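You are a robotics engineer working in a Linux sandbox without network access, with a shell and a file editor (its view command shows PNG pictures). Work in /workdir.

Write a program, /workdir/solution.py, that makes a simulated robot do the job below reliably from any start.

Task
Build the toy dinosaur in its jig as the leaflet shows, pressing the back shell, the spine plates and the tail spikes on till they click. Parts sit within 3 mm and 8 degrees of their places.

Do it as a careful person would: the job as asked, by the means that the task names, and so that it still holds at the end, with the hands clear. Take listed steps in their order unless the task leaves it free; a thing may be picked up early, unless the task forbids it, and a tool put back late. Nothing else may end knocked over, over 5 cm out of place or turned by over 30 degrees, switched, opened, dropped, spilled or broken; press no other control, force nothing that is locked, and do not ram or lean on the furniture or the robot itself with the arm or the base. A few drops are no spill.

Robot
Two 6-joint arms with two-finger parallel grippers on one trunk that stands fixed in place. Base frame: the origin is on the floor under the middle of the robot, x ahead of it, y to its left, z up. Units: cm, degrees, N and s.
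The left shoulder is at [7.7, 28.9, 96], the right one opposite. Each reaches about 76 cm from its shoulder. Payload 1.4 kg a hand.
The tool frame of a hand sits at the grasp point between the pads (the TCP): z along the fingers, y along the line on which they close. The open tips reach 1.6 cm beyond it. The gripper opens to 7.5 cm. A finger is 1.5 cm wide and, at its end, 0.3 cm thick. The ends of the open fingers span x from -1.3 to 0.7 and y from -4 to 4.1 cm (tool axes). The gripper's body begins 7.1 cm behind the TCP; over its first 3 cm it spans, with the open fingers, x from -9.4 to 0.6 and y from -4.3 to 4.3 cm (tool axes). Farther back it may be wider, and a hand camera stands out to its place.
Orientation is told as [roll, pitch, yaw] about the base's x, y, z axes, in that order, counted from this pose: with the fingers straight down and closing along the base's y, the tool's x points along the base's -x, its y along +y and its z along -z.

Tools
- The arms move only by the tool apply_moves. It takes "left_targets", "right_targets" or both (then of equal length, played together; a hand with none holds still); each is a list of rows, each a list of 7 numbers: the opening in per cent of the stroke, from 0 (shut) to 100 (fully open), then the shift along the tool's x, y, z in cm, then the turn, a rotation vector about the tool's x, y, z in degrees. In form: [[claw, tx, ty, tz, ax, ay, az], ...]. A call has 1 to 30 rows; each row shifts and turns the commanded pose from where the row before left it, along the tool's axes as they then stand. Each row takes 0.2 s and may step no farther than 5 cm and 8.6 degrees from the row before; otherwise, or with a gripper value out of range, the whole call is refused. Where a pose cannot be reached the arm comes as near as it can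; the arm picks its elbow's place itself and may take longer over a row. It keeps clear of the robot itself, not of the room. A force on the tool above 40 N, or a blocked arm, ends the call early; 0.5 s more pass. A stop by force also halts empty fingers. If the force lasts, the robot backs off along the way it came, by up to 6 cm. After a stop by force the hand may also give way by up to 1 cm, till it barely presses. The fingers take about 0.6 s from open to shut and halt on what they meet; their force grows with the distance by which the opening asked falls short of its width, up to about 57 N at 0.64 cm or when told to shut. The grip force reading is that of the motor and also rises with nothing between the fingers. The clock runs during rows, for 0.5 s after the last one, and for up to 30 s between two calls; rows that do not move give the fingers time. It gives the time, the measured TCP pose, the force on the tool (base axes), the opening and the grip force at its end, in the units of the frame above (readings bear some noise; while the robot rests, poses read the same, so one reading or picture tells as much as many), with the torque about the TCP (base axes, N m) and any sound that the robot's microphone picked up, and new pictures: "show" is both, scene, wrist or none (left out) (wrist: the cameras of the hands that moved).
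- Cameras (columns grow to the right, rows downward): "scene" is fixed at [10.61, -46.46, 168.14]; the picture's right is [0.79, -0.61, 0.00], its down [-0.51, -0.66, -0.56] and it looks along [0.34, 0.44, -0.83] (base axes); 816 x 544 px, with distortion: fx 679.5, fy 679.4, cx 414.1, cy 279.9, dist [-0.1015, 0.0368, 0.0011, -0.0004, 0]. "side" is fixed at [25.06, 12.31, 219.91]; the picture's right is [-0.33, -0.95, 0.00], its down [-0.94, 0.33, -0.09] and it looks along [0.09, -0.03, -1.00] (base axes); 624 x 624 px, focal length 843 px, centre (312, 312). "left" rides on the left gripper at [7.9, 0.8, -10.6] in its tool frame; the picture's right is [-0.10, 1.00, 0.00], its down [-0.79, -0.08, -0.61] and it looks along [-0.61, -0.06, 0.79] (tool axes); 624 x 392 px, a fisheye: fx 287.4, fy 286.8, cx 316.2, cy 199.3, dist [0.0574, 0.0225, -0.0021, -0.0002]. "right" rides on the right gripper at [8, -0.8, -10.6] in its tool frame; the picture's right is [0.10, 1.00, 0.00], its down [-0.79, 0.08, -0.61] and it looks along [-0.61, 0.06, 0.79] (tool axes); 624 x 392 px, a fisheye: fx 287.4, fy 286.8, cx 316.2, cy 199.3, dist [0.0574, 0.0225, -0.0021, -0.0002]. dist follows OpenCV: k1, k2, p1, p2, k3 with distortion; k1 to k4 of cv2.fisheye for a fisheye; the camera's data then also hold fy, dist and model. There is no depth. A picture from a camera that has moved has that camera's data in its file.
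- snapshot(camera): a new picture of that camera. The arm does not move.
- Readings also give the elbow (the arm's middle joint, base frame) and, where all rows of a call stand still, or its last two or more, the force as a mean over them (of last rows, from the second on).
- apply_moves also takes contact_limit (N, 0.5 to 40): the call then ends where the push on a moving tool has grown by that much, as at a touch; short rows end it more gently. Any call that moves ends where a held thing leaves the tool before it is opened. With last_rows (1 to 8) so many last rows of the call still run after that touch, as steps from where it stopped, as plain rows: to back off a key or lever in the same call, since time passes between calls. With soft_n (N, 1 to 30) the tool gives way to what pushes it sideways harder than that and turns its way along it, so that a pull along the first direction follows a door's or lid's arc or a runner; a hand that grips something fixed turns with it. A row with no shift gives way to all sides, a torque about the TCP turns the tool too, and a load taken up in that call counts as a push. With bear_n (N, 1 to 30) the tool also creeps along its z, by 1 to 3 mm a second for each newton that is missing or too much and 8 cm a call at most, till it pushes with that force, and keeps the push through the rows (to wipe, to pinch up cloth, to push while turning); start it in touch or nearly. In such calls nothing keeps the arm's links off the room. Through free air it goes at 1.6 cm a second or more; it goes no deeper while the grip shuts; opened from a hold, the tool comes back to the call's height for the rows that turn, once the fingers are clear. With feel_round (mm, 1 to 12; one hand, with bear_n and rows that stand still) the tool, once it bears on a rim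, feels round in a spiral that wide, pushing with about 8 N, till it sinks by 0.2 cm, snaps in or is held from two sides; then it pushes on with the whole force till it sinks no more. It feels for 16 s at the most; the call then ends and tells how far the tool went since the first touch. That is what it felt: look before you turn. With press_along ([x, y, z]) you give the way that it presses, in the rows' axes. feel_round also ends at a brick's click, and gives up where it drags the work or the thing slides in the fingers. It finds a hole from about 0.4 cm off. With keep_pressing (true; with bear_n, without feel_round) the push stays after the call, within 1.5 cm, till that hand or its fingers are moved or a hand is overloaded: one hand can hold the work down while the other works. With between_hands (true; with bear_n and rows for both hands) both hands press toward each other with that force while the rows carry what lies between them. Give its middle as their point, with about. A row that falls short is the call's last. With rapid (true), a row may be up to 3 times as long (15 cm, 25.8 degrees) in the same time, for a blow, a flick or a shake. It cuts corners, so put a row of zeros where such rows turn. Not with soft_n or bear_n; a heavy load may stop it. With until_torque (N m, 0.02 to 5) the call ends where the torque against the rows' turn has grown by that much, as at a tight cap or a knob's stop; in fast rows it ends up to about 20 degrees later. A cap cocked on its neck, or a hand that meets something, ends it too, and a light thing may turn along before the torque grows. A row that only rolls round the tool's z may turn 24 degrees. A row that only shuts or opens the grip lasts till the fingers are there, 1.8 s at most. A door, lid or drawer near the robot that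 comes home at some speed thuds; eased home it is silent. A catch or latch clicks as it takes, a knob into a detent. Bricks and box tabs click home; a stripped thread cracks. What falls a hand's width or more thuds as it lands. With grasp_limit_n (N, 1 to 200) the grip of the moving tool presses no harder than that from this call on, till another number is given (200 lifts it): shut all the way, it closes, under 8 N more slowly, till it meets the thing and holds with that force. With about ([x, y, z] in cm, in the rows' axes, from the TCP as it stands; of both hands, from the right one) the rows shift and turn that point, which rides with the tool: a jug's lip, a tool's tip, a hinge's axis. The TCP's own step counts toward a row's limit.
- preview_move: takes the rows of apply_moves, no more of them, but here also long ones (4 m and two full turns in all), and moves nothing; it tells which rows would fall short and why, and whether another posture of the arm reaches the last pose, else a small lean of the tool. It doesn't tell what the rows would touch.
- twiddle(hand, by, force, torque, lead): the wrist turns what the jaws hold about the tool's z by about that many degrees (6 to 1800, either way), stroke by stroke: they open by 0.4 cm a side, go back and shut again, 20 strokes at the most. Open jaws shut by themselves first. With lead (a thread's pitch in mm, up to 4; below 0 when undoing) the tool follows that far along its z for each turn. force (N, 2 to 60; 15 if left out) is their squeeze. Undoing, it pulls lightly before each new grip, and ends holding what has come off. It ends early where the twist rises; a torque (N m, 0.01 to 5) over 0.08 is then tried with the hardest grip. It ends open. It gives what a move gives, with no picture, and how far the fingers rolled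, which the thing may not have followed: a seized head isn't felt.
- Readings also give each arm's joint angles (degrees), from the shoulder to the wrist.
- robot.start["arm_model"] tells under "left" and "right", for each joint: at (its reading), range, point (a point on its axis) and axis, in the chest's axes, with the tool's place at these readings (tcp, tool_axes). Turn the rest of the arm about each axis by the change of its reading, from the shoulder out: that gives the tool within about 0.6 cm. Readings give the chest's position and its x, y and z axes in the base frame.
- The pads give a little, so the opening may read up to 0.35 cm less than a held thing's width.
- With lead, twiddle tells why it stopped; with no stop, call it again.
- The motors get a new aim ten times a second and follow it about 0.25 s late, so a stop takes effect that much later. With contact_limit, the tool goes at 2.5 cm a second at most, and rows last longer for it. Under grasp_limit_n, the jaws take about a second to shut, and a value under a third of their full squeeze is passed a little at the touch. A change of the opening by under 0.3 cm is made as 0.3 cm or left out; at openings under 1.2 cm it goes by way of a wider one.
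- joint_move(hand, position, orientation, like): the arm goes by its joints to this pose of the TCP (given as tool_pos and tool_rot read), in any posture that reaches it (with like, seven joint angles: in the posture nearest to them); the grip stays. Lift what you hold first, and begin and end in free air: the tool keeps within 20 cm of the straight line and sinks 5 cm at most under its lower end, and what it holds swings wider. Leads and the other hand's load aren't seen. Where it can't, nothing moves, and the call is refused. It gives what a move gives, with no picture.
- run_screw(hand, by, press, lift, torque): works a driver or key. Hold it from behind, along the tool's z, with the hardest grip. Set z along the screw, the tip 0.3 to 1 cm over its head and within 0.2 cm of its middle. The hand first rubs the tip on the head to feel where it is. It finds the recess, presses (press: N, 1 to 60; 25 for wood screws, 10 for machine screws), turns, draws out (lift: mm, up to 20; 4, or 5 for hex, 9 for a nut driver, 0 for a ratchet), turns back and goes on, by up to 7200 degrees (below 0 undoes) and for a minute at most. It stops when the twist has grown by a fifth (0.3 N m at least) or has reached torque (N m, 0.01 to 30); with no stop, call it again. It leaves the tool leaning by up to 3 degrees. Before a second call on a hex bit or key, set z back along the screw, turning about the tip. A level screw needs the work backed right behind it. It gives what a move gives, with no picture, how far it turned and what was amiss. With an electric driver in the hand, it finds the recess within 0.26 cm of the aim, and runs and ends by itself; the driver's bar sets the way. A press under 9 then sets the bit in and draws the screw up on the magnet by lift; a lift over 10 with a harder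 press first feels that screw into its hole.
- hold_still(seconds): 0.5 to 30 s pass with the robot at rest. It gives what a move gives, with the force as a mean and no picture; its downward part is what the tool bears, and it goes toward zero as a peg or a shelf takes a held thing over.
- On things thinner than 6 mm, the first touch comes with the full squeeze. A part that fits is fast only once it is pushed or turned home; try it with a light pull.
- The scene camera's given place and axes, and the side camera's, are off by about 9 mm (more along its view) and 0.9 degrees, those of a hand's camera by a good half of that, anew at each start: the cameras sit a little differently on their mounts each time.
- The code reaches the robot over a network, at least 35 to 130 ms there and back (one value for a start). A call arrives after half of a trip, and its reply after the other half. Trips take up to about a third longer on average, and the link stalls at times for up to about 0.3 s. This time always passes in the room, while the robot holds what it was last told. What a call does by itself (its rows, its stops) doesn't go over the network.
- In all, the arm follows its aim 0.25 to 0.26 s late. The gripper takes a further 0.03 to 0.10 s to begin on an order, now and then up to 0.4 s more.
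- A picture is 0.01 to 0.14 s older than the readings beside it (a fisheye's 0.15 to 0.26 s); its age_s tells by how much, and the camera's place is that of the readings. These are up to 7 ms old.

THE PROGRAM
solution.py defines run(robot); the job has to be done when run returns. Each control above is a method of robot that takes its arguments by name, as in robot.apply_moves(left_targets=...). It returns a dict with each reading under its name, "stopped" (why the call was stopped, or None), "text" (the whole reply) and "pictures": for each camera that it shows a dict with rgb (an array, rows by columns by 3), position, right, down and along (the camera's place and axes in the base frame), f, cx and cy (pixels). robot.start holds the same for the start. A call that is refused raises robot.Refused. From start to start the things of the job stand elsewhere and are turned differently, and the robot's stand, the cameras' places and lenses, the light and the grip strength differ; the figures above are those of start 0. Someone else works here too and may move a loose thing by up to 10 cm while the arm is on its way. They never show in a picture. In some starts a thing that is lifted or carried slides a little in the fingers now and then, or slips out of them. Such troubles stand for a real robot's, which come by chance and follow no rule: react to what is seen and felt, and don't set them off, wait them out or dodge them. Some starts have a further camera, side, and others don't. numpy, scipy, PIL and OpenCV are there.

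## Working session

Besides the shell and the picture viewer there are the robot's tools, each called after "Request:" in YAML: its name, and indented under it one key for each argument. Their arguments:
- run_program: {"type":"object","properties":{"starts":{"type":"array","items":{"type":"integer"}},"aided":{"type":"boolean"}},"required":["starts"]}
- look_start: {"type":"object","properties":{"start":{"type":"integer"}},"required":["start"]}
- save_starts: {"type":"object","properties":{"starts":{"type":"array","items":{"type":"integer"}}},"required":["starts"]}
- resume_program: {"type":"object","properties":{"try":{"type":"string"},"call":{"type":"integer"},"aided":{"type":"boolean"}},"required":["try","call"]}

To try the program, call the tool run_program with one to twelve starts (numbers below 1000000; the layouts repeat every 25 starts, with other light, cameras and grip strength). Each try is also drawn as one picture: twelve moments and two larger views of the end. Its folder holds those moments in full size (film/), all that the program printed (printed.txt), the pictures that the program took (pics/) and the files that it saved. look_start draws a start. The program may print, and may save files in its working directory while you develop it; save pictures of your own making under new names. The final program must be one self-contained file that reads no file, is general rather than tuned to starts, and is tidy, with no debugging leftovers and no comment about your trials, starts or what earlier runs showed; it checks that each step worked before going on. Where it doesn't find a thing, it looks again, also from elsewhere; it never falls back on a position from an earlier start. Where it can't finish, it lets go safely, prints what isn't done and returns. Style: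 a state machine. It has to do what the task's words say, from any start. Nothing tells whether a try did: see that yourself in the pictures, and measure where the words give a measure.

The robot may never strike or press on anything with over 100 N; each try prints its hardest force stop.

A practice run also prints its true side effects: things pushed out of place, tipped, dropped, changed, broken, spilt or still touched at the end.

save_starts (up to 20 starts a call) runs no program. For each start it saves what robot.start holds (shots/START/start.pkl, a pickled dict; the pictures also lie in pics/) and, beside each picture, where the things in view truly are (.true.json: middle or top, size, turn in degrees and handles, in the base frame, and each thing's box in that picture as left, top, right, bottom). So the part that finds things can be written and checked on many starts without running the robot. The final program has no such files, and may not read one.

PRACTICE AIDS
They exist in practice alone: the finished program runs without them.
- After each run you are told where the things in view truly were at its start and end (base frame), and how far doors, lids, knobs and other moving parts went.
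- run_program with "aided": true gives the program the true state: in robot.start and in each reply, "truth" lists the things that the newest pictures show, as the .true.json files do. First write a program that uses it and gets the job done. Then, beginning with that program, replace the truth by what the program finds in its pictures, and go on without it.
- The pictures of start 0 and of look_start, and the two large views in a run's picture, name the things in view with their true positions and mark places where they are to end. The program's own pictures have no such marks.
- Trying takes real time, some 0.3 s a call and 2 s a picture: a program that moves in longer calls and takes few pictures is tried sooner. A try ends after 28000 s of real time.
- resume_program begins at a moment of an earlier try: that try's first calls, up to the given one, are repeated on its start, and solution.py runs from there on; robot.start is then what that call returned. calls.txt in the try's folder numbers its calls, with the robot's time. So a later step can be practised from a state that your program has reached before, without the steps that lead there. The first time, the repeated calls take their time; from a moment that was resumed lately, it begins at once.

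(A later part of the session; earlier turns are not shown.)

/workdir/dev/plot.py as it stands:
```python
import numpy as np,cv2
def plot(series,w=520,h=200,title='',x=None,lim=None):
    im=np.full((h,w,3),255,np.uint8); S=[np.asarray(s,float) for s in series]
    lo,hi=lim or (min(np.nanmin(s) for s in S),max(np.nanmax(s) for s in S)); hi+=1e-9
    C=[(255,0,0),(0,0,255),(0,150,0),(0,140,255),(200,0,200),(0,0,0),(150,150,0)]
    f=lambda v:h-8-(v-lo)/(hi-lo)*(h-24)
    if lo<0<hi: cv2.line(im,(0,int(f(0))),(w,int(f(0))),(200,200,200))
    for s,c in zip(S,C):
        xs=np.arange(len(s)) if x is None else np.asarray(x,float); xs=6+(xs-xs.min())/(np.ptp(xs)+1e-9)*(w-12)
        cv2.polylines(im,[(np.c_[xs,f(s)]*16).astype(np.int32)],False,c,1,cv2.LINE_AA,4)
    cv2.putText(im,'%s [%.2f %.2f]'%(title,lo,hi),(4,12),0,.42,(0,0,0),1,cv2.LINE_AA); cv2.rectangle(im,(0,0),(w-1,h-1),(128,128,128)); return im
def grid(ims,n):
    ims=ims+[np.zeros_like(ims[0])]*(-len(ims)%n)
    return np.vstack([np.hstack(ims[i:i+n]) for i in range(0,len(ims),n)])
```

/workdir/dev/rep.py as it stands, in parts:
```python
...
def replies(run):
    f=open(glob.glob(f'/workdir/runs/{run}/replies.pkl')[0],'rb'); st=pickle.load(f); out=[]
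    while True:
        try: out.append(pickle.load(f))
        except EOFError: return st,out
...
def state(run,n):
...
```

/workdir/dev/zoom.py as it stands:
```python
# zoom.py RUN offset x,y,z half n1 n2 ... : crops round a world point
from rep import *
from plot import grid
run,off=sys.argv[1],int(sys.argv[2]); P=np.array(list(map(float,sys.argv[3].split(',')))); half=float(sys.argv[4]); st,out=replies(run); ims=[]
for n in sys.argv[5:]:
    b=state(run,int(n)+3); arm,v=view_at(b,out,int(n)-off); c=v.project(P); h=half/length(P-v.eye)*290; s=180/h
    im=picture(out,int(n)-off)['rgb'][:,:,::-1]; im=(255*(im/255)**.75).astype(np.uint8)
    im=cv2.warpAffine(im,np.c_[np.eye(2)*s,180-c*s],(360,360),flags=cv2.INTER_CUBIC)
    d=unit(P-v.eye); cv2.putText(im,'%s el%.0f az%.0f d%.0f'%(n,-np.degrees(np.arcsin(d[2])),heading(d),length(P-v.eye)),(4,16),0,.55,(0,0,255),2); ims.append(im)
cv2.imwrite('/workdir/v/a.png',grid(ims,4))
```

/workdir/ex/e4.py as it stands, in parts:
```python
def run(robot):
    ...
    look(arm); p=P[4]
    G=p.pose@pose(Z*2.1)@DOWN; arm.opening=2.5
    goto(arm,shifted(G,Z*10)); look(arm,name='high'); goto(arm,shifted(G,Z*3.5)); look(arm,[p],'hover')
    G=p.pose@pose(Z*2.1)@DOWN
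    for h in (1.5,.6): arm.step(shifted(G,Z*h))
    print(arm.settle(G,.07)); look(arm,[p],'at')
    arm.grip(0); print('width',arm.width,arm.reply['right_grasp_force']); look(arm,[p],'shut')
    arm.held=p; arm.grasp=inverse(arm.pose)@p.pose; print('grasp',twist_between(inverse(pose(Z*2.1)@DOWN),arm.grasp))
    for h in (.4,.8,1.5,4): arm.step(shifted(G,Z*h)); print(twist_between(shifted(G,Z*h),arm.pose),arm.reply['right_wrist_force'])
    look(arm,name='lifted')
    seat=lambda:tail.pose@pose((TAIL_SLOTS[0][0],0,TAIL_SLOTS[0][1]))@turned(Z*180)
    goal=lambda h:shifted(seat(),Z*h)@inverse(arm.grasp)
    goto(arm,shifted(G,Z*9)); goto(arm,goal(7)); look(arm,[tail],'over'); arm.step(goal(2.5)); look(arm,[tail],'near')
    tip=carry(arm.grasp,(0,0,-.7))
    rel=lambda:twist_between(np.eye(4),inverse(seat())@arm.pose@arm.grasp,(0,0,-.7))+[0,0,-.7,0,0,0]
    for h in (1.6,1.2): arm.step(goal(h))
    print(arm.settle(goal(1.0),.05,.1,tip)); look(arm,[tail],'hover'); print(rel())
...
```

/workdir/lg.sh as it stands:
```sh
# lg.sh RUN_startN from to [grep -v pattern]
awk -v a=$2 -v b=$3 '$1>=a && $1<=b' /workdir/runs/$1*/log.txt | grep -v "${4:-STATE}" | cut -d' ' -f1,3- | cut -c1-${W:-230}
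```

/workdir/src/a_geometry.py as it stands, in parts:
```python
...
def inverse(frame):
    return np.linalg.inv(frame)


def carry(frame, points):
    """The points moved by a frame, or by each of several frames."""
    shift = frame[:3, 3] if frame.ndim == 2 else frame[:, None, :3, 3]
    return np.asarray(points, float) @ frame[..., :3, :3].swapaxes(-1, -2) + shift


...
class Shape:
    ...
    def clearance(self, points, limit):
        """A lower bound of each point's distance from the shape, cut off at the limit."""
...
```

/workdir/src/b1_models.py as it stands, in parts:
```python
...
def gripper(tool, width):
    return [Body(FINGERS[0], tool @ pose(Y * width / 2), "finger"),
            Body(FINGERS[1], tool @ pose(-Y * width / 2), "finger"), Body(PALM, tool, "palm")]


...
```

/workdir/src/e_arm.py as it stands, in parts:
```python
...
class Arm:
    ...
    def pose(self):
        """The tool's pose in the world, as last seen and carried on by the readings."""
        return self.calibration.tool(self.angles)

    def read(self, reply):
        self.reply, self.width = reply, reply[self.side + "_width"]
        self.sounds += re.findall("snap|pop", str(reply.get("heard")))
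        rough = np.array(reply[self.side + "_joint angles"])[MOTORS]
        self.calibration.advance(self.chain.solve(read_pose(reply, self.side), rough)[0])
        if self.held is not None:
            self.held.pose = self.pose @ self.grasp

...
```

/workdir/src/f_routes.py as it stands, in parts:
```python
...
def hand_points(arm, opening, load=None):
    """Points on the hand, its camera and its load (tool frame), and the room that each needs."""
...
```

View /workdir/v/a.png

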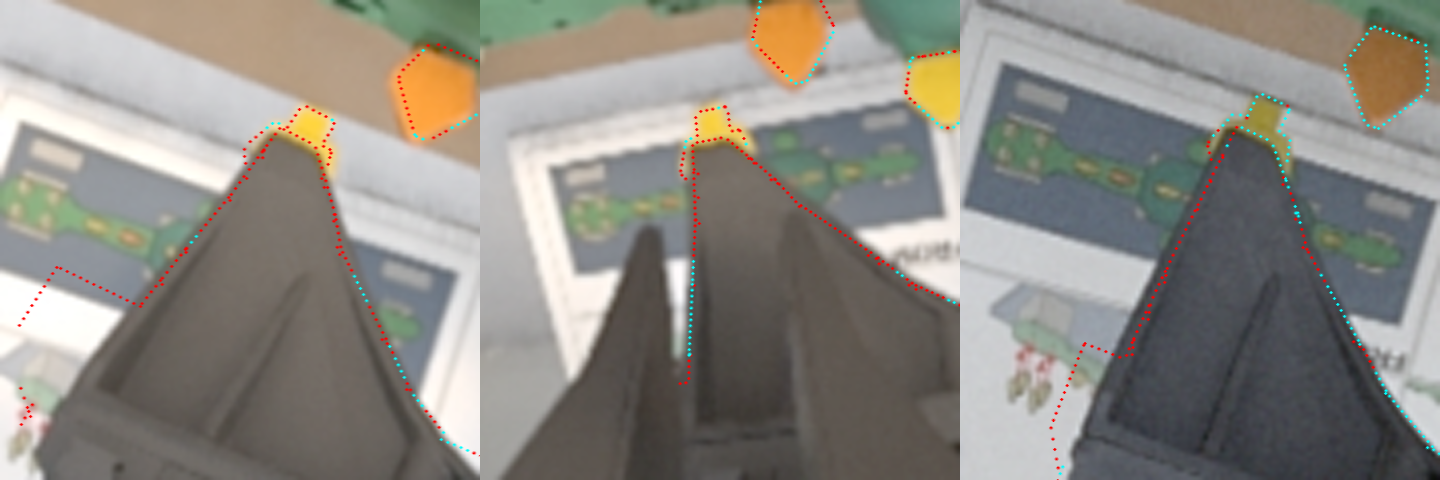

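```bash
cd /workdir && cat > dev/dbg6.py <<'E'
from rep import *
run='027_start28'; st,out=replies(run)
for n in (1239,1313,1386,1418,1480,1579):
    b=state(run,n+(0 if n<1290 else 0)); arm=b.arms[1]; arm.read(out[n-1][2]); W=arm.pose
    res=[]
    for p in b.scene.parts:
        if p is arm.held: continue
        g=min(f.shape.clearance(carry(inverse(f.pose),carry(p.pose,p.shape.skin)),2).min() for f in gripper(W,arm.width))
        pts=hand_points(arm,arm.width)[0]; c=p.shape.clearance(carry(inverse(p.pose)@W,pts),2)
        if min(g,c.min())<1: res.append('%s %.2f/%.2f'%(p.name,g,c.min()))
    print(n,res,W[:3,0].round(2),carry(W,Z*1.63).round(2),np.round(out[n-1][2]['right_wrist_force']))
print(b.target.pose[:3,3], [ (s.name,s.pose[:3,3].round(2)) for s in b.scene.steps[5]])
E
python3 dev/dbg6.py; bash lg.sh 027_start28 1530 1600 "STATE\|lower"; python3 dev/zoom.py 027_start28 0 0.1,-11.1,7 4 $(grep -o "look#[0-9]*" runs/027_start28/log.txt | cut -c6- | awk '$1>1545 && $1<1612' | tail -8)
```

```text
1239 [] [-0.02 -0.99 -0.13] [  0.14 -11.39   7.36] [0. 1. 6.]
1313 ['medium plate 0.28/0.29', 'tail 0.74/0.74'] [ 0.   -1.    0.01] [  0.06 -11.1    6.9 ] [ 0. -1.  5.]
1386 ['medium plate 0.33/0.32', 'tail 0.69/0.69'] [ 0.01 -1.    0.01] [  0.17 -11.24   6.85] [3. 6. 6.]
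1418 ['medium plate 0.34/0.40', 'tail 0.92/0.92'] [ 0.02 -1.    0.02] [  0.1 -11.1   7.1] [3. 3. 6.]
1480 ['medium plate 0.30/0.32'] [ 0.06 -0.99  0.11] [ -0.02 -11.06   7.4 ] [-1. -3.  3.]
1579 ['medium plate 0.69/0.69'] [-0.   -0.99 -0.14] [  0.17 -10.69   7.74] [-0. -0.  4.]
[  0.054 -11.024   6.083] [('small plate on the head', array([0.16, 8.68, 7.04])), ('medium plate on the tail', array([ 0.  , -8.33,  6.48])), ('small plate on the tail', array([  0.05, -11.02,   6.08]))]
1531   enter 5,-7,88 18,0,61 -8,-16,11 -5,-6,2 | -6,-4,47 -6,7,33 -4,8,19 1,7,16 0,7,16 -0,6,6 -4,-1,-14 > 16 [-0.1 -0.4 1.6|0.4 0.1 0.0] [ 0.05 -0.06 -0.63]
1538  look#1538 0.78 [-0.2 -0.4 -0.7|-0.0 0.1 -0.0] | small plate 0.80 [-0.2 0.4 -0.0|-0.0 -1.2 0.5]
1538 PLAN small plate on the tail right cost 0.2 from [  5.  -25.7   1.8] to small plate on the tail [0. 0. 0.]  [[0.0, 1.0, 0.0], [0.13, 0.0, -0.99], [-0.23, 0.0, 2.01]]
1541  look#1541 0.76 [-0.1 0.1 0.3|-0.0 0.0 0.1] | small plate 0.82 [0.1 0.1 -0.0|-0.0 0.7 0.1]
1549  look#1549 0.76 [-0.3 0.3 0.2|-0.0 0.0 0.0] | small plate 0.82 [-0.0 0.0 -0.0|0.9 0.5 -0.1]
1553   at grasp [0.5 0.4 0.1|-0.9 -1.0 -0.0]
1554   ! apply_moves stopped in row 1 (right hand): the force on the tool passed its limit at 40 N (the readings are from after the stop); the commanded pose is now the measured one None 
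1554   width 0.38 of 0.5 force 50.8
1555  look#1555 0.73 [-0.9 0.9 0.3|0.1 0.0 0.1] | small plate 0.47 [4.4 -0.0 0.0|-0.8 0.3 1.0]
1555   grasp [6.1 0.5 9.3|-2.3 0.6 -0.7] glimpse [0.0 -0.0 0.1|0.1 -0.2 -0.2]
1561  look#1561 0.82 [0.1 -0.5 -0.3|-0.1 0.0 -0.1] | tail 0.83 [0.2 -0.1 -0.0|0.9 0.0 -0.3]
1561   held 0.39 [0.3 0.0 -0.1|0.2 -0.2 -0.2] w 0.38
1569  look#1569 0.82 [-0.1 -0.1 0.1|-0.0 0.0 -0.0] | tail 0.83 [0.2 -0.1 0.1|-0.2 -0.1 -0.1]
1579   enter -12,3,53 -2,13,32 -9,0,10 -8,2,12 -0,-3,13 3,4,3 | -0,2,43 -1,0,30 4,7,25 0,1,16 -11,-12,-7 > 22 [-0.3 -0.4 2.2|0.2 -0.5 -0.0] [ 0.06 -0.09 -0.59]
1586   press 32 [-4.3 -4.0 -11.6|-1.0 1.0 0.0] [0.0, 0.5, 31.4] []
1596  look#1596 0.82 [0.1 -0.9 -0.7|-0.1 0.1 -0.1] | small plate 0.04 [0.0 0.0 0.0|0.0 0.0 0.0]
1596 MISHAP the small plate is not where it should be
```

View /workdir/v/a.png

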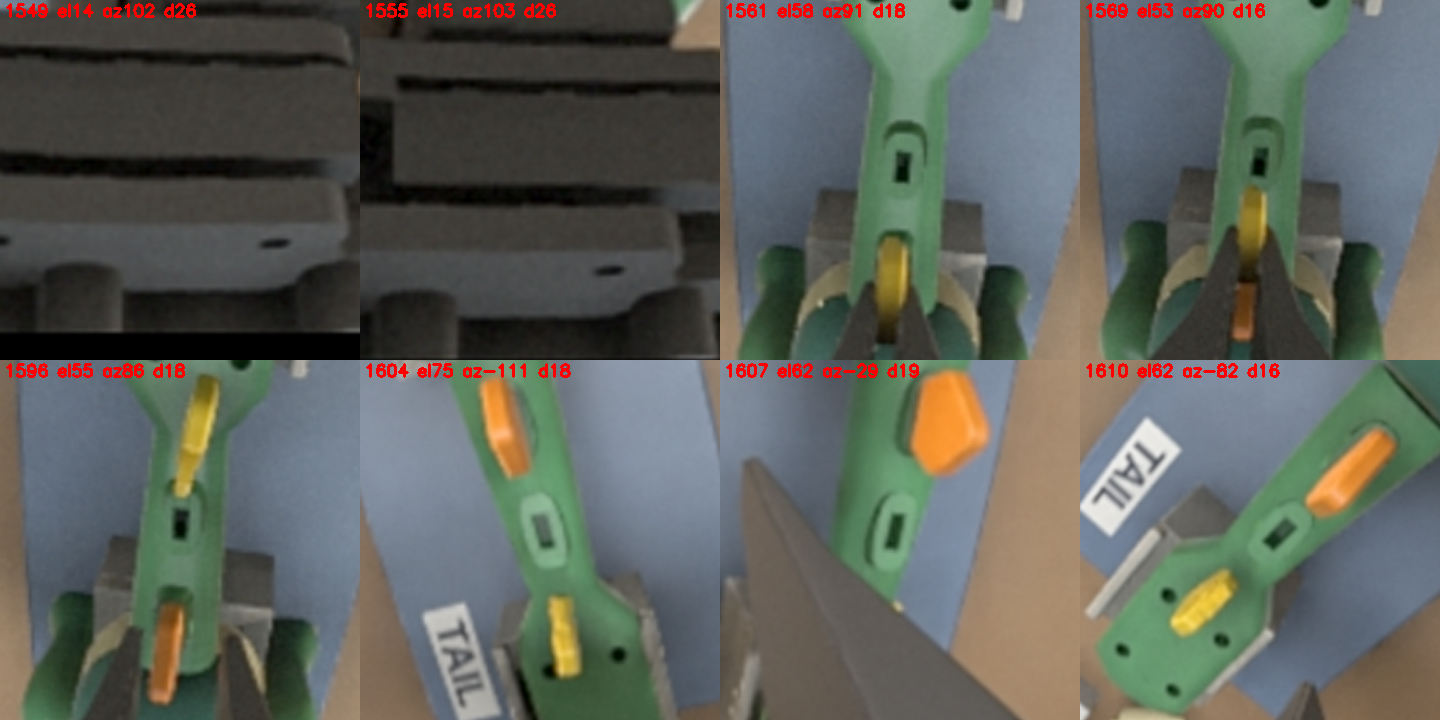

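```bash
cd /workdir && ls && wc -l src/*.py
```

```text
base0.py
build.sh
cam.py
dev
ex
ex_common.py
kin0.py
lay.py
lg.sh
mkex.sh
mont.py
pics
runs
shots
solution.py
src
start0
und.py
v
vw.py
   197 src/a_geometry.py
    50 src/b0_paints.py
   228 src/b1_models.py
    52 src/b2_leaflet.py
   266 src/c_fitting.py
    88 src/d_kinematics.py
   240 src/e_arm.py
   149 src/f_routes.py
   194 src/g_scene.py
   132 src/h_finding.py
   260 src/i_planning.py
   294 src/j_skills.py
   178 src/k_builder.py
  2328 total
```

```bash
cd /workdir && cat src/j_skills.py src/k_builder.py
```

```text
# ---------------------------------------------------------------- skills

FEELERS = [0 * X, 0 * X, 0 * X, 0.12 * X, -0.12 * X, 0.1 * Y, 0 * X, -0.1 * Y]
PRESSES = np.array([6, 12, 16, 20, 24, 28, 32])
MOST_LEAD = 21  # degrees by which the command may run ahead of a joint before the robot stops
ALWAYS = False  # dev
GIVE = 0.55  # how far the command may run ahead of a tool that is not held up


class Mishap(Exception):
    """Something did not go as planned."""


class Stuck(Mishap):
    """A part can't be placed the way it is held."""


class Hand:
    """The things that one arm does with parts, each checked by eye or by feel."""

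    def __init__(self, arm, scene):
        self.arm, self.scene = arm, scene
        self.grip_width = self.glimpse = None
        self.lead = np.zeros(3)
        self.trace = []  # dev

    def check(self, arrived):
        arm, part = self.arm, self.arm.held
        if part is not None and arm.width < min(0.5 * self.grip_width, self.grip_width - 0.15):
            arm.held = None
            self.scene.forget(part)
            raise Mishap(f"the {part.name} slipped out")
        if not arrived:
            raise Mishap(arm.reply["stopped"] or "the arm found no way")

    def travel(self, angles):
        self.check(travel(self.arm, angles, self.scene))

    def slide(self, goal, stride=1.2):
        """Goes straight to a pose in short steps, each of which corrects the last."""
        start, self.lead = self.arm.pose, np.zeros(3)
        count = int(length(twist_between(start, goal)[:3]) / stride) + 1
        for k in range(count):
            self.check(self.arm.step(blend(start, goal, (k + 1) / count)))

    def settle(self, goal, across, upward=0.15, point=(0, 0, 0), tries=6):
        """Steps to the goal till a point of the tool lies this near to where it should."""
        for _ in range(tries):
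            miss = twist_between(self.arm.pose, goal, point)
            if length(miss[:2]) < across and abs(miss[2]) < upward and length(miss[3:]) < 1:
                return
            self.check(self.arm.step(goal))

    def creep(self, shift, fix, point):
        """Takes a small step, and notes how far the command has run ahead of the tool."""
        before = self.arm.pose
        self.check(self.arm.creep(np.r_[shift, 0, 0, 0], fix, point))
        self.lead += shift + fix[:3] - twist_between(before, self.arm.pose, point)[:3]
        self.lead[2] = min(self.lead[2], 0)

    def lower(self, goal, across, point=np.zeros(3), way=Z):
        """Creeps down till a point of the tool is level with its goal. Returns whether nothing stopped it."""
        for _ in range(25):
            miss = twist_between(self.arm.pose, goal, point)
            height = -miss[:3] @ way
            self.trace.append('%.0f,%.0f,%.0f' % tuple(-100 * miss[:3]))  # dev
            if height < 0.04:
                return True
            if -self.lead[2] > 2 * GIVE or length(self.lead[:2]) > 2 * GIVE:
                break
            fix = np.r_[miss[:3] + height * way, 0, 0, miss[5]]
            drop = 0.03 if height < 0.3 and length(fix[:3]) > across else np.clip(0.5 * height, 0.07, 0.5)
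            self.creep(-drop * way, 0.6 * fix, point)
        return False

    def bear_down(self, point, stride=0.15):
        """Creeps straight down till the tool rests lightly on something."""
        limit = np.clip(0.4 - self.lead[2], GIVE, 2.3 * GIVE)
        for _ in range(15):
            if -self.lead[2] < limit:
                self.creep(-stride * Z, np.zeros(6), point)

    def rise(self, height):
        self.slide(shifted(self.arm.pose, way_up(self.arm.pose) * height), 1.5)

    def study(self, part, least_quality=0.4):
        view = self.scene.look(self.arm, part)
        if part.quality < least_quality:
            self.scene.forget(part)
            Search(self.scene, [view]).run()
            raise Mishap(f"the {part.name} is not where it should be")
        return view

    def fit_load(self, views, grasp, spread, reaches):
        """The held part's pose in the tool's frame as the views show it, and how well they bear it out."""
        arm, tool = self.arm, self.arm.pose
        part = Part(arm.held.name, tool @ grasp)
        part.prior = (part.pose, stiffness([spread, 0.04, spread], [1, 15 * spread, 1], tool[:3, :3]))
        bodies = self.scene.bodies(arm.held) + gripper(tool, arm.width)
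        quality = support(fit([(view, part) for view in views], [part], bodies, reaches, 200))
        return inverse(tool) @ part.pose, quality

    def load_has_slid(self, view):
        """Whether the hand's own camera sees the held part elsewhere than before. It can't tell just where."""
        glimpse, quality = self.fit_load([view], self.glimpse, 0.2, (12, 6, 3))
        slip = twist_between(self.glimpse, glimpse, self.arm.held.shape.centre)
        note('  held %.2f' % quality, show(slip), 'w', self.arm.width)  # dev
        return length(slip[:3]) > 0.1 or length(slip[3:]) > 4 or quality < 0.25

    def examine_load(self):
        """Has the other hand look from the side at how the part sits in the fingers."""
        arm, other, centre = self.arm, self.arm.partner, self.arm.held.shape.centre
        if not any(travel(other, posture, self.scene) for posture in side_viewpoints(other, self.scene)[:12]):
            note('  NO SIDE VIEW')  # dev
            return
        views = [self.scene.look(other), self.scene.look(arm)]
        self.check(travel(other, parking(other, self.scene), self.scene))
        down = -way_up(arm.pose) @ arm.pose[:3, :3]
        starts = [twisted(arm.grasp, np.r_[drop * down, turn * Y], carry(arm.grasp, centre))
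                  for drop in (0, 0.5) for turn in (0, -15, 15)]
        fits = [self.fit_load(views, start, 0.5, (12, 6, 3)) for start in starts]
        grasp = max(fits, key=lambda pair: pair[1] - 0.003 * length(twist_between(arm.grasp, pair[0])[3:]))[0]
        grasp, quality = self.fit_load(views, grasp, 0.5, (4, 3))
        slip = twist_between(arm.grasp, grasp, ENTRIES[arm.held.name].key)
        note('  EXAMINE', len(views), '%.2f' % quality, show(slip), np.round([q for _, q in fits], 2))  # dev
        slid = length(slip[:3]) > 0.12 or length(slip[3:]) > 4
        if quality > 0.35:
            arm.grasp = blend(arm.grasp, grasp, 1 if slid else 0.4)
        self.glimpse = self.fit_load(views[-1:], arm.grasp, 0.2, (6, 3))[0]
        if quality > 0.35 and (length(slip[:3]) > 0.3 or length(slip[3:]) > 6):
            raise Mishap(f"the {arm.held.name} has slid in the fingers")

    @property
    def hold(self):
        """The grasp that the hand really has."""
        return Grasp(inverse(self.arm.grasp), self.grip_width + 0.1, rough=self.glimpse is None)

    def take(self, part, grasp):
        """Picks a part up."""
        def above(height):
            tool = part.pose @ grasp.frame
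            return shifted(tool, way_up(tool) * height)

        arm, hover = self.arm, hover_height(part, part.pose, grasp, part.site)
        near = max(sunk_depth(part, part.pose, above(0)), 0.8) + 0.5
        arm.grip(grasp.opening)
        self.travel(arm.calibration.solve(above(hover))[0])
        if self.scene.review(self.study(part), part):
            raise Mishap("something has been moved")
        self.slide(above(near), 2.0)
        self.settle(above(near), 0.2, 0.3)
        self.trace = []  # dev
        self.lower(above(0.5), 0.3, way=way_up(arm.pose))
        self.study(part, 0.2)
        self.lower(above(0), 0.08, way=way_up(arm.pose))
        note('  lower', *self.trace)  # dev
        note('  at grasp', show(twist_between(above(0), arm.pose)))  # dev
        arm.grip(0, grasp_limit_n=12 if grasp.rough else 200)
        note('  width', arm.width, 'of', grasp.width, 'force', arm.reply[arm.side + '_grasp_force'])  # dev
        if not max(0.15, grasp.width - (2.0 if grasp.rough else 0.6)) < arm.width < grasp.width + 0.5:
            self.scene.forget(part)
            raise Mishap(f"the fingers missed the {part.name}")
        view = self.scene.look(arm, part)
        part.move_to(part.pose)
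        arm.held, arm.grasp, self.grip_width = part, inverse(arm.pose) @ part.pose, arm.width
        self.glimpse = None if grasp.rough else self.fit_load([view], arm.grasp, 0.2, (6, 3))[0]
        note('  grasp', show(twist_between(inverse(grasp.frame), arm.grasp, part.shape.centre)), '' if grasp.rough else 'glimpse ' + show(twist_between(arm.grasp, self.glimpse, part.shape.centre)))  # dev
        self.rise(1.0)
        self.rise(hover - 1.0)

    def relax(self):
        """Stops pushing, and stays where it is."""
        self.check(self.arm.go([self.arm.angles], 0))

    def let_go(self, frame, site):
        arm, part, grasp = self.arm, self.arm.held, self.hold
        self.relax()
        arm.held = None
        part.move_to(frame if site is None else site.pose, site)
        arm.grip(grasp.opening)
        self.rise(0.6)
        self.rise(hover_height(part, frame, grasp, site) - 0.6)

    def set_down(self, frame):
        """Puts the held part on the mat."""
        def above(height):
            return shifted(frame, Z * height) @ inverse(arm.grasp)

        arm, part, rough = self.arm, self.arm.held, self.hold.rough
        self.travel(arm.calibration.solve(above(hover_height(part, frame, self.hold, None)))[0])
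        view = self.scene.look(arm)
        if self.scene.review(view, part):
            raise Mishap("something has been moved")
        if not rough and self.load_has_slid(view):
            self.examine_load()
        self.slide(above(1.0), 1.5)
        self.lower(above(0), 0.3)
        note('  down', show(twist_between(above(0), arm.pose)))  # dev
        self.let_go(frame, None)
        part.lies_flat = True
        if rough or mismatch(part.name, frame, self.scene.nearest_rest(part))[1] > 5:
            self.scene.forget(part)
        else:
            self.study(part)

    def enter(self, site, twin, offset, doubtful):
        """One try at lowering the held part into a site. Returns whether it went in."""
        def above(height, aside=0.0):
            return site.pose @ pose(offset + [aside, 0, height]) @ twin @ inverse(arm.grasp)

        def height():
            return twist_between(site.pose, arm.pose @ arm.grasp, entry.key)[2]

        arm, entry = self.arm, ENTRIES[self.arm.held.name]
        hosts = [] if site.host is None else [site.host.part]
        self.travel(arm.calibration.solve(above(hover_height(arm.held, site.pose @ twin, self.hold, site), entry.aside))[0])
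        if self.load_has_slid(self.scene.look(arm, *hosts)) or doubtful:
            self.examine_load()
        self.slide(above(entry.gates[0] + 1.3, entry.aside), 1.5)
        key = carry(arm.grasp, entry.key)
        self.settle(above(entry.gates[0] + 1.0), 0.15, 0.3, key)
        self.trace = []  # dev
        self.lower(above(entry.gates[0] + 0.4), 0.3, key)
        self.scene.look(arm, *hosts)
        self.trace.append('|')  # dev
        if all(self.lower(above(gate), 0.05, key) for gate in entry.gates):
            self.bear_down(key)
        self.trace.append('> %.0f' % (100 * height()))  # dev
        if entry.gates[-1] - 0.2 < height() < entry.gates[0] + 0.2:
            self.wiggle(key)
        note('  enter', *self.trace, show(twist_between(site.pose @ twin, arm.pose @ arm.grasp, entry.key)), self.lead)  # dev
        return height() < min(entry.gates[-1] - 0.2, 0.4)

    def wiggle(self, point):
        """Circles with the wrist while resting on a rim, then follows down if the part has dropped."""
        turns = [0.25 * rotation(Z * angle) @ X for angle in range(0, 450, 60)]
        before = self.arm.pose
        self.check(self.arm.follow([self.arm.command + self.arm.fixing(np.r_[shift, 0, 0, 0], point) for shift in (*turns, 0 * X)]))
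        self.lead -= twist_between(before, self.arm.pose, point)[:3]
        self.bear_down(point)

    def insert(self, site, twin):
        """Lowers the held part into a site, presses it home if it is small and belongs there, and lets go."""
        arm, part = self.arm, self.arm.held
        arm.sounds.clear()
        for count, offset in enumerate(FEELERS):
            doubtful = count % 4 == (0 if part.name == "spike" else 2)
            doubtful |= count == 0 and ALWAYS  # dev
            if self.enter(site, twin, offset, doubtful):
                break
            self.relax()
            self.rise(1.5)
        else:
            raise Stuck(f"the {part.name} does not go in")
        home = site.kind == part.name
        if home and site.snaps:
            home = part.name != "back" and self.press(carry(arm.grasp, ENTRIES[part.name].key))
        self.let_go(site.pose @ twin, site)
        site.done = home
        self.study(part)

    def press(self, point):
        """Presses down harder and harder till something snaps home, and eases off. Returns whether it holds."""
        arm, resting, start = self.arm, self.arm.command, self.arm.angles
        before = arm.pose  # dev
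        for force in PRESSES[PRESSES * np.abs(arm.pushing(Z, point)).max() < MOST_LEAD]:
            self.check(arm.follow([resting + arm.pushing(-Z * force, point)] * 2))
            if arm.sounds[-1:] == ["snap"]:
                break
        note('  press', force, show(twist_between(before, arm.pose, point)), arm.reply[arm.side + '_wrist_force'], arm.sounds)  # dev
        for share in (0.65, 0.35, 0.12, 0):
            self.check(arm.follow([resting + arm.angles - start + arm.pushing(-Z * force * share, point)]))
        return arm.sounds[-1:] == ["snap"]

    def press_on(self, part, poke):
        """Presses a part home with the tips of the shut fingers."""
        def above(height):
            return shifted(part.pose @ poke.frame, Z * height)

        arm = self.arm
        arm.grip(0, grasp_limit_n=200)
        arm.sounds.clear()
        self.travel(arm.calibration.solve(above(HOVER))[0])
        self.study(part)
        self.slide(above(1.2))
        point = carry(inverse(poke.frame), Z * part.shape.bounds[1, 2])
        self.lower(above(0.2), 0.1, point)
        self.bear_down(point)
        part.site.done = self.press(point)
        self.relax()
        self.rise(HOVER)
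        self.study(part)


# ---------------------------------------------------------------- the state machine

ROUND_ABOUT = [0 * X, -8 * X, 8 * Y, 8 * X, -8 * Y]
SURVEY_SPOTS = [(-8, 12), (14, 12), (14, 36), (-8, 36), (-8, -12), (14, -12), (14, -36), (-8, -36)]
FAR_SPOTS = [(24, 24), (24, -24), (0, 46), (0, -52), (22, 44), (22, -48)]
MOST_SETBACKS = 8


class Builder:
    """Each state is a method that does its share and returns the next state."""

    def __init__(self, robot):
        self.robot, self.scene = robot, Scene()
        jig = rough_jig_position([robot.start["pictures"][side] for side in ("left", "right")], self.scene.bench)
        self.arms = [Arm(robot, side, pose(-jig)) for side in ("left", "right")]
        self.arms[0].partner, self.arms[1].partner = self.arms[::-1]
        self.hands = {arm: Hand(arm, self.scene) for arm in self.arms}
        self.views, self.move, self.target = [], None, None
        self.mishap, self.setbacks, self.may_press = None, 0, True

    def run(self, state):
        while state is not None:
            checkpoint(self, state)  # dev
            try:
                state = state()
            except (Mishap, self.robot.Refused) as mishap:
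                note('MISHAP', mishap)  # dev
                self.mishap, self.setbacks = mishap, self.setbacks + 1
                state = self.recover if self.setbacks < MOST_SETBACKS + 5 else self.report

    def park(self, arm):
        posture = parking(arm, self.scene)
        if np.abs(arm.angles - posture).max() > 5:
            self.hands[arm].travel(posture)

    def look_at(self, point, distance):
        """A picture of a point, by the hand that gets the better one; or None."""
        options = [(cost + length(point - carry(arm.calibration.base, arm.chain.points[0])) / 10, k, angles)
                   for k, arm in enumerate(self.arms) for cost, angles in viewpoints(arm, point, distance, self.scene)[:1]]
        if not options:
            return None
        _, k, angles = min(options)
        arm = self.arms[k]
        self.park(arm.partner)
        arm.grip(STROKE)
        self.hands[arm].travel(angles)
        return self.scene.look(arm)

    def prepare(self):
        for arm in self.arms:
            arm.balance = neutral_balance(self.robot.start["pictures"][arm.side]["rgb"])
            arm.resync()
            arm.calibrate_mount()
            arm.grip(STROKE)
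            self.scene.balance_colours(arm, self.scene.look(arm))
            self.views.append(self.scene.look(arm))
        return self.survey

    def survey(self):
        for spot in SURVEY_SPOTS:
            self.views.append(self.look_at(np.r_[spot, 0], 29))
        self.views = [view for view in self.views if view is not None]
        frame = leaflet_pose(self.views)
        if frame is not None:
            self.scene.leaflet.pose, self.scene.leaflet.shape = frame, make_leaflet((0.6, 0.6, 0))
        Search(self.scene, self.views).run()
        self.views = []
        note('missing', self.scene.missing())  # dev
        return self.search

    def search(self):
        """Looks for what is missing: round where it was last seen, then everywhere."""
        spots, views = [spot + offset for spot in self.scene.last_seen for offset in ROUND_ABOUT], []
        for spot in spots + [np.r_[spot, 0] for spot in SURVEY_SPOTS + FAR_SPOTS]:
            if not self.scene.missing():
                break
            view = self.look_at(spot, 24)
            if view is not None:
                self.scene.review(view)
                views.append(view)
                found = Search(self.scene, views[-4:]).run() if len(views) > 1 else []
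                note('found', [(p.name, p.centre.round(1), round(p.score, 2)) for p in found], 'missing', self.scene.missing())  # dev
        self.scene.last_seen = []
        return self.choose

    def choose(self):
        """Picks the next site to fill, and plans how."""
        sites = next((todo for step in self.scene.steps if (todo := [site for site in step if not site.done])), None)
        if sites is None:
            return self.finish
        if self.target not in sites:
            self.target, self.setbacks = sites[0], 0
        if self.setbacks > MOST_SETBACKS:
            return self.finish
        if self.scene.last_seen:
            return self.search
        seated = self.target.part
        if seated is not None and seated.name == self.target.kind and self.may_press:
            return self.press_home
        parts = [part for part in self.scene.parts if part.name == self.target.kind and not part.fixed]
        if not parts:
            self.scene.last_seen.append(self.target.pose[:3, 3])
            raise Mishap(f"no {self.target.kind} is to be seen")
        self.move = next_move(self.scene, self.arms, parts if seated is None else [seated], self.target)
        note('PLAN', self.target.name, self.move.arm.side, 'cost %.1f' % self.move.cost, 'from', self.move.part.centre.round(1), 'to', self.move.site and self.move.site.name, self.move.pose[:3, 3].round(1), 'rough' * self.move.grasp.rough, self.move.grasp.frame[:3].T.round(2).tolist()[1:])  # dev
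        if not np.isfinite(self.move.cost):
            self.scene.forget(self.move.part)
            raise Mishap(f"no {self.target.kind} is within reach")
        self.setbacks += self.move.site is not self.target
        return self.fetch

    def fetch(self):
        move = self.move
        self.park(move.arm.partner)
        self.hands[move.arm].take(move.part, move.grasp)
        return self.deliver

    def deliver(self):
        move, self.may_press = self.move, True
        self.park(move.arm.partner)
        if move.site is None:
            self.hands[move.arm].set_down(move.pose)
        else:
            self.hands[move.arm].insert(move.site, move.pose)
        return self.choose

    def press_home(self):
        """Presses the part that sits loose in the target with the fingertips."""
        part, self.may_press = self.target.part, False
        planner = Planner(self.scene, self.arms, part, pokes_of(part.name))
        move = planner.move(planner.costs(part.pose), None, part.pose)
        if np.isfinite(move.cost):
            self.park(move.arm.partner)
            self.hands[move.arm].press_on(part, move.grasp)
        if not self.target.done:
            raise Mishap(f"the {part.name} does not snap")
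        return self.choose

    def recover(self):
        """Gets the hands clear after a mishap."""
        for arm, hand in self.hands.items():
            if arm.held is None and arm.opening == 0:
                arm.grip(max(arm.width + 1, 1.5))
            if arm.pose[2, 3] < 15:
                hand.relax()
                hand.rise(3)
                arm.resync()
        return self.replan if any(arm.held for arm in self.arms) else self.choose

    def replan(self):
        """Finds where the held part can go with the grasp that the hand has now."""
        arm = next(arm for arm in self.arms if arm.held is not None)
        hold, part = self.hands[arm].hold, arm.held
        planner = Planner(self.scene, self.arms, part, [hold, *grasps_of(part.name)])
        start = np.full((2, len(planner.grasps)), np.inf)
        start[self.arms.index(arm), 0] = 0
        self.move = planner.plan(self.target, start, planner.ends(self.target), not isinstance(self.mishap, Stuck))
        if hold.rough or not np.isfinite(self.move.cost) or self.setbacks > MOST_SETBACKS:
            mover, start = planner.mover(start)
            self.move = mover.tumble(start)
        note('REPLAN', 'cost %.1f' % self.move.cost, 'to', self.move.site and self.move.site.name, self.move.pose[:3, 3].round(1))  # dev
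        return self.deliver if np.isfinite(self.move.cost) else self.finish

    def finish(self):
        for arm in self.arms:
            self.park(arm)
        return self.report

    def report(self):
        todo = [site.name for step in self.scene.steps for site in step if not site.done]
        print("Not done: " + ", ".join(todo) if todo else "The dinosaur is built.")


def run(robot):
    builder = Builder(robot)
    builder.run(builder.prepare)
```

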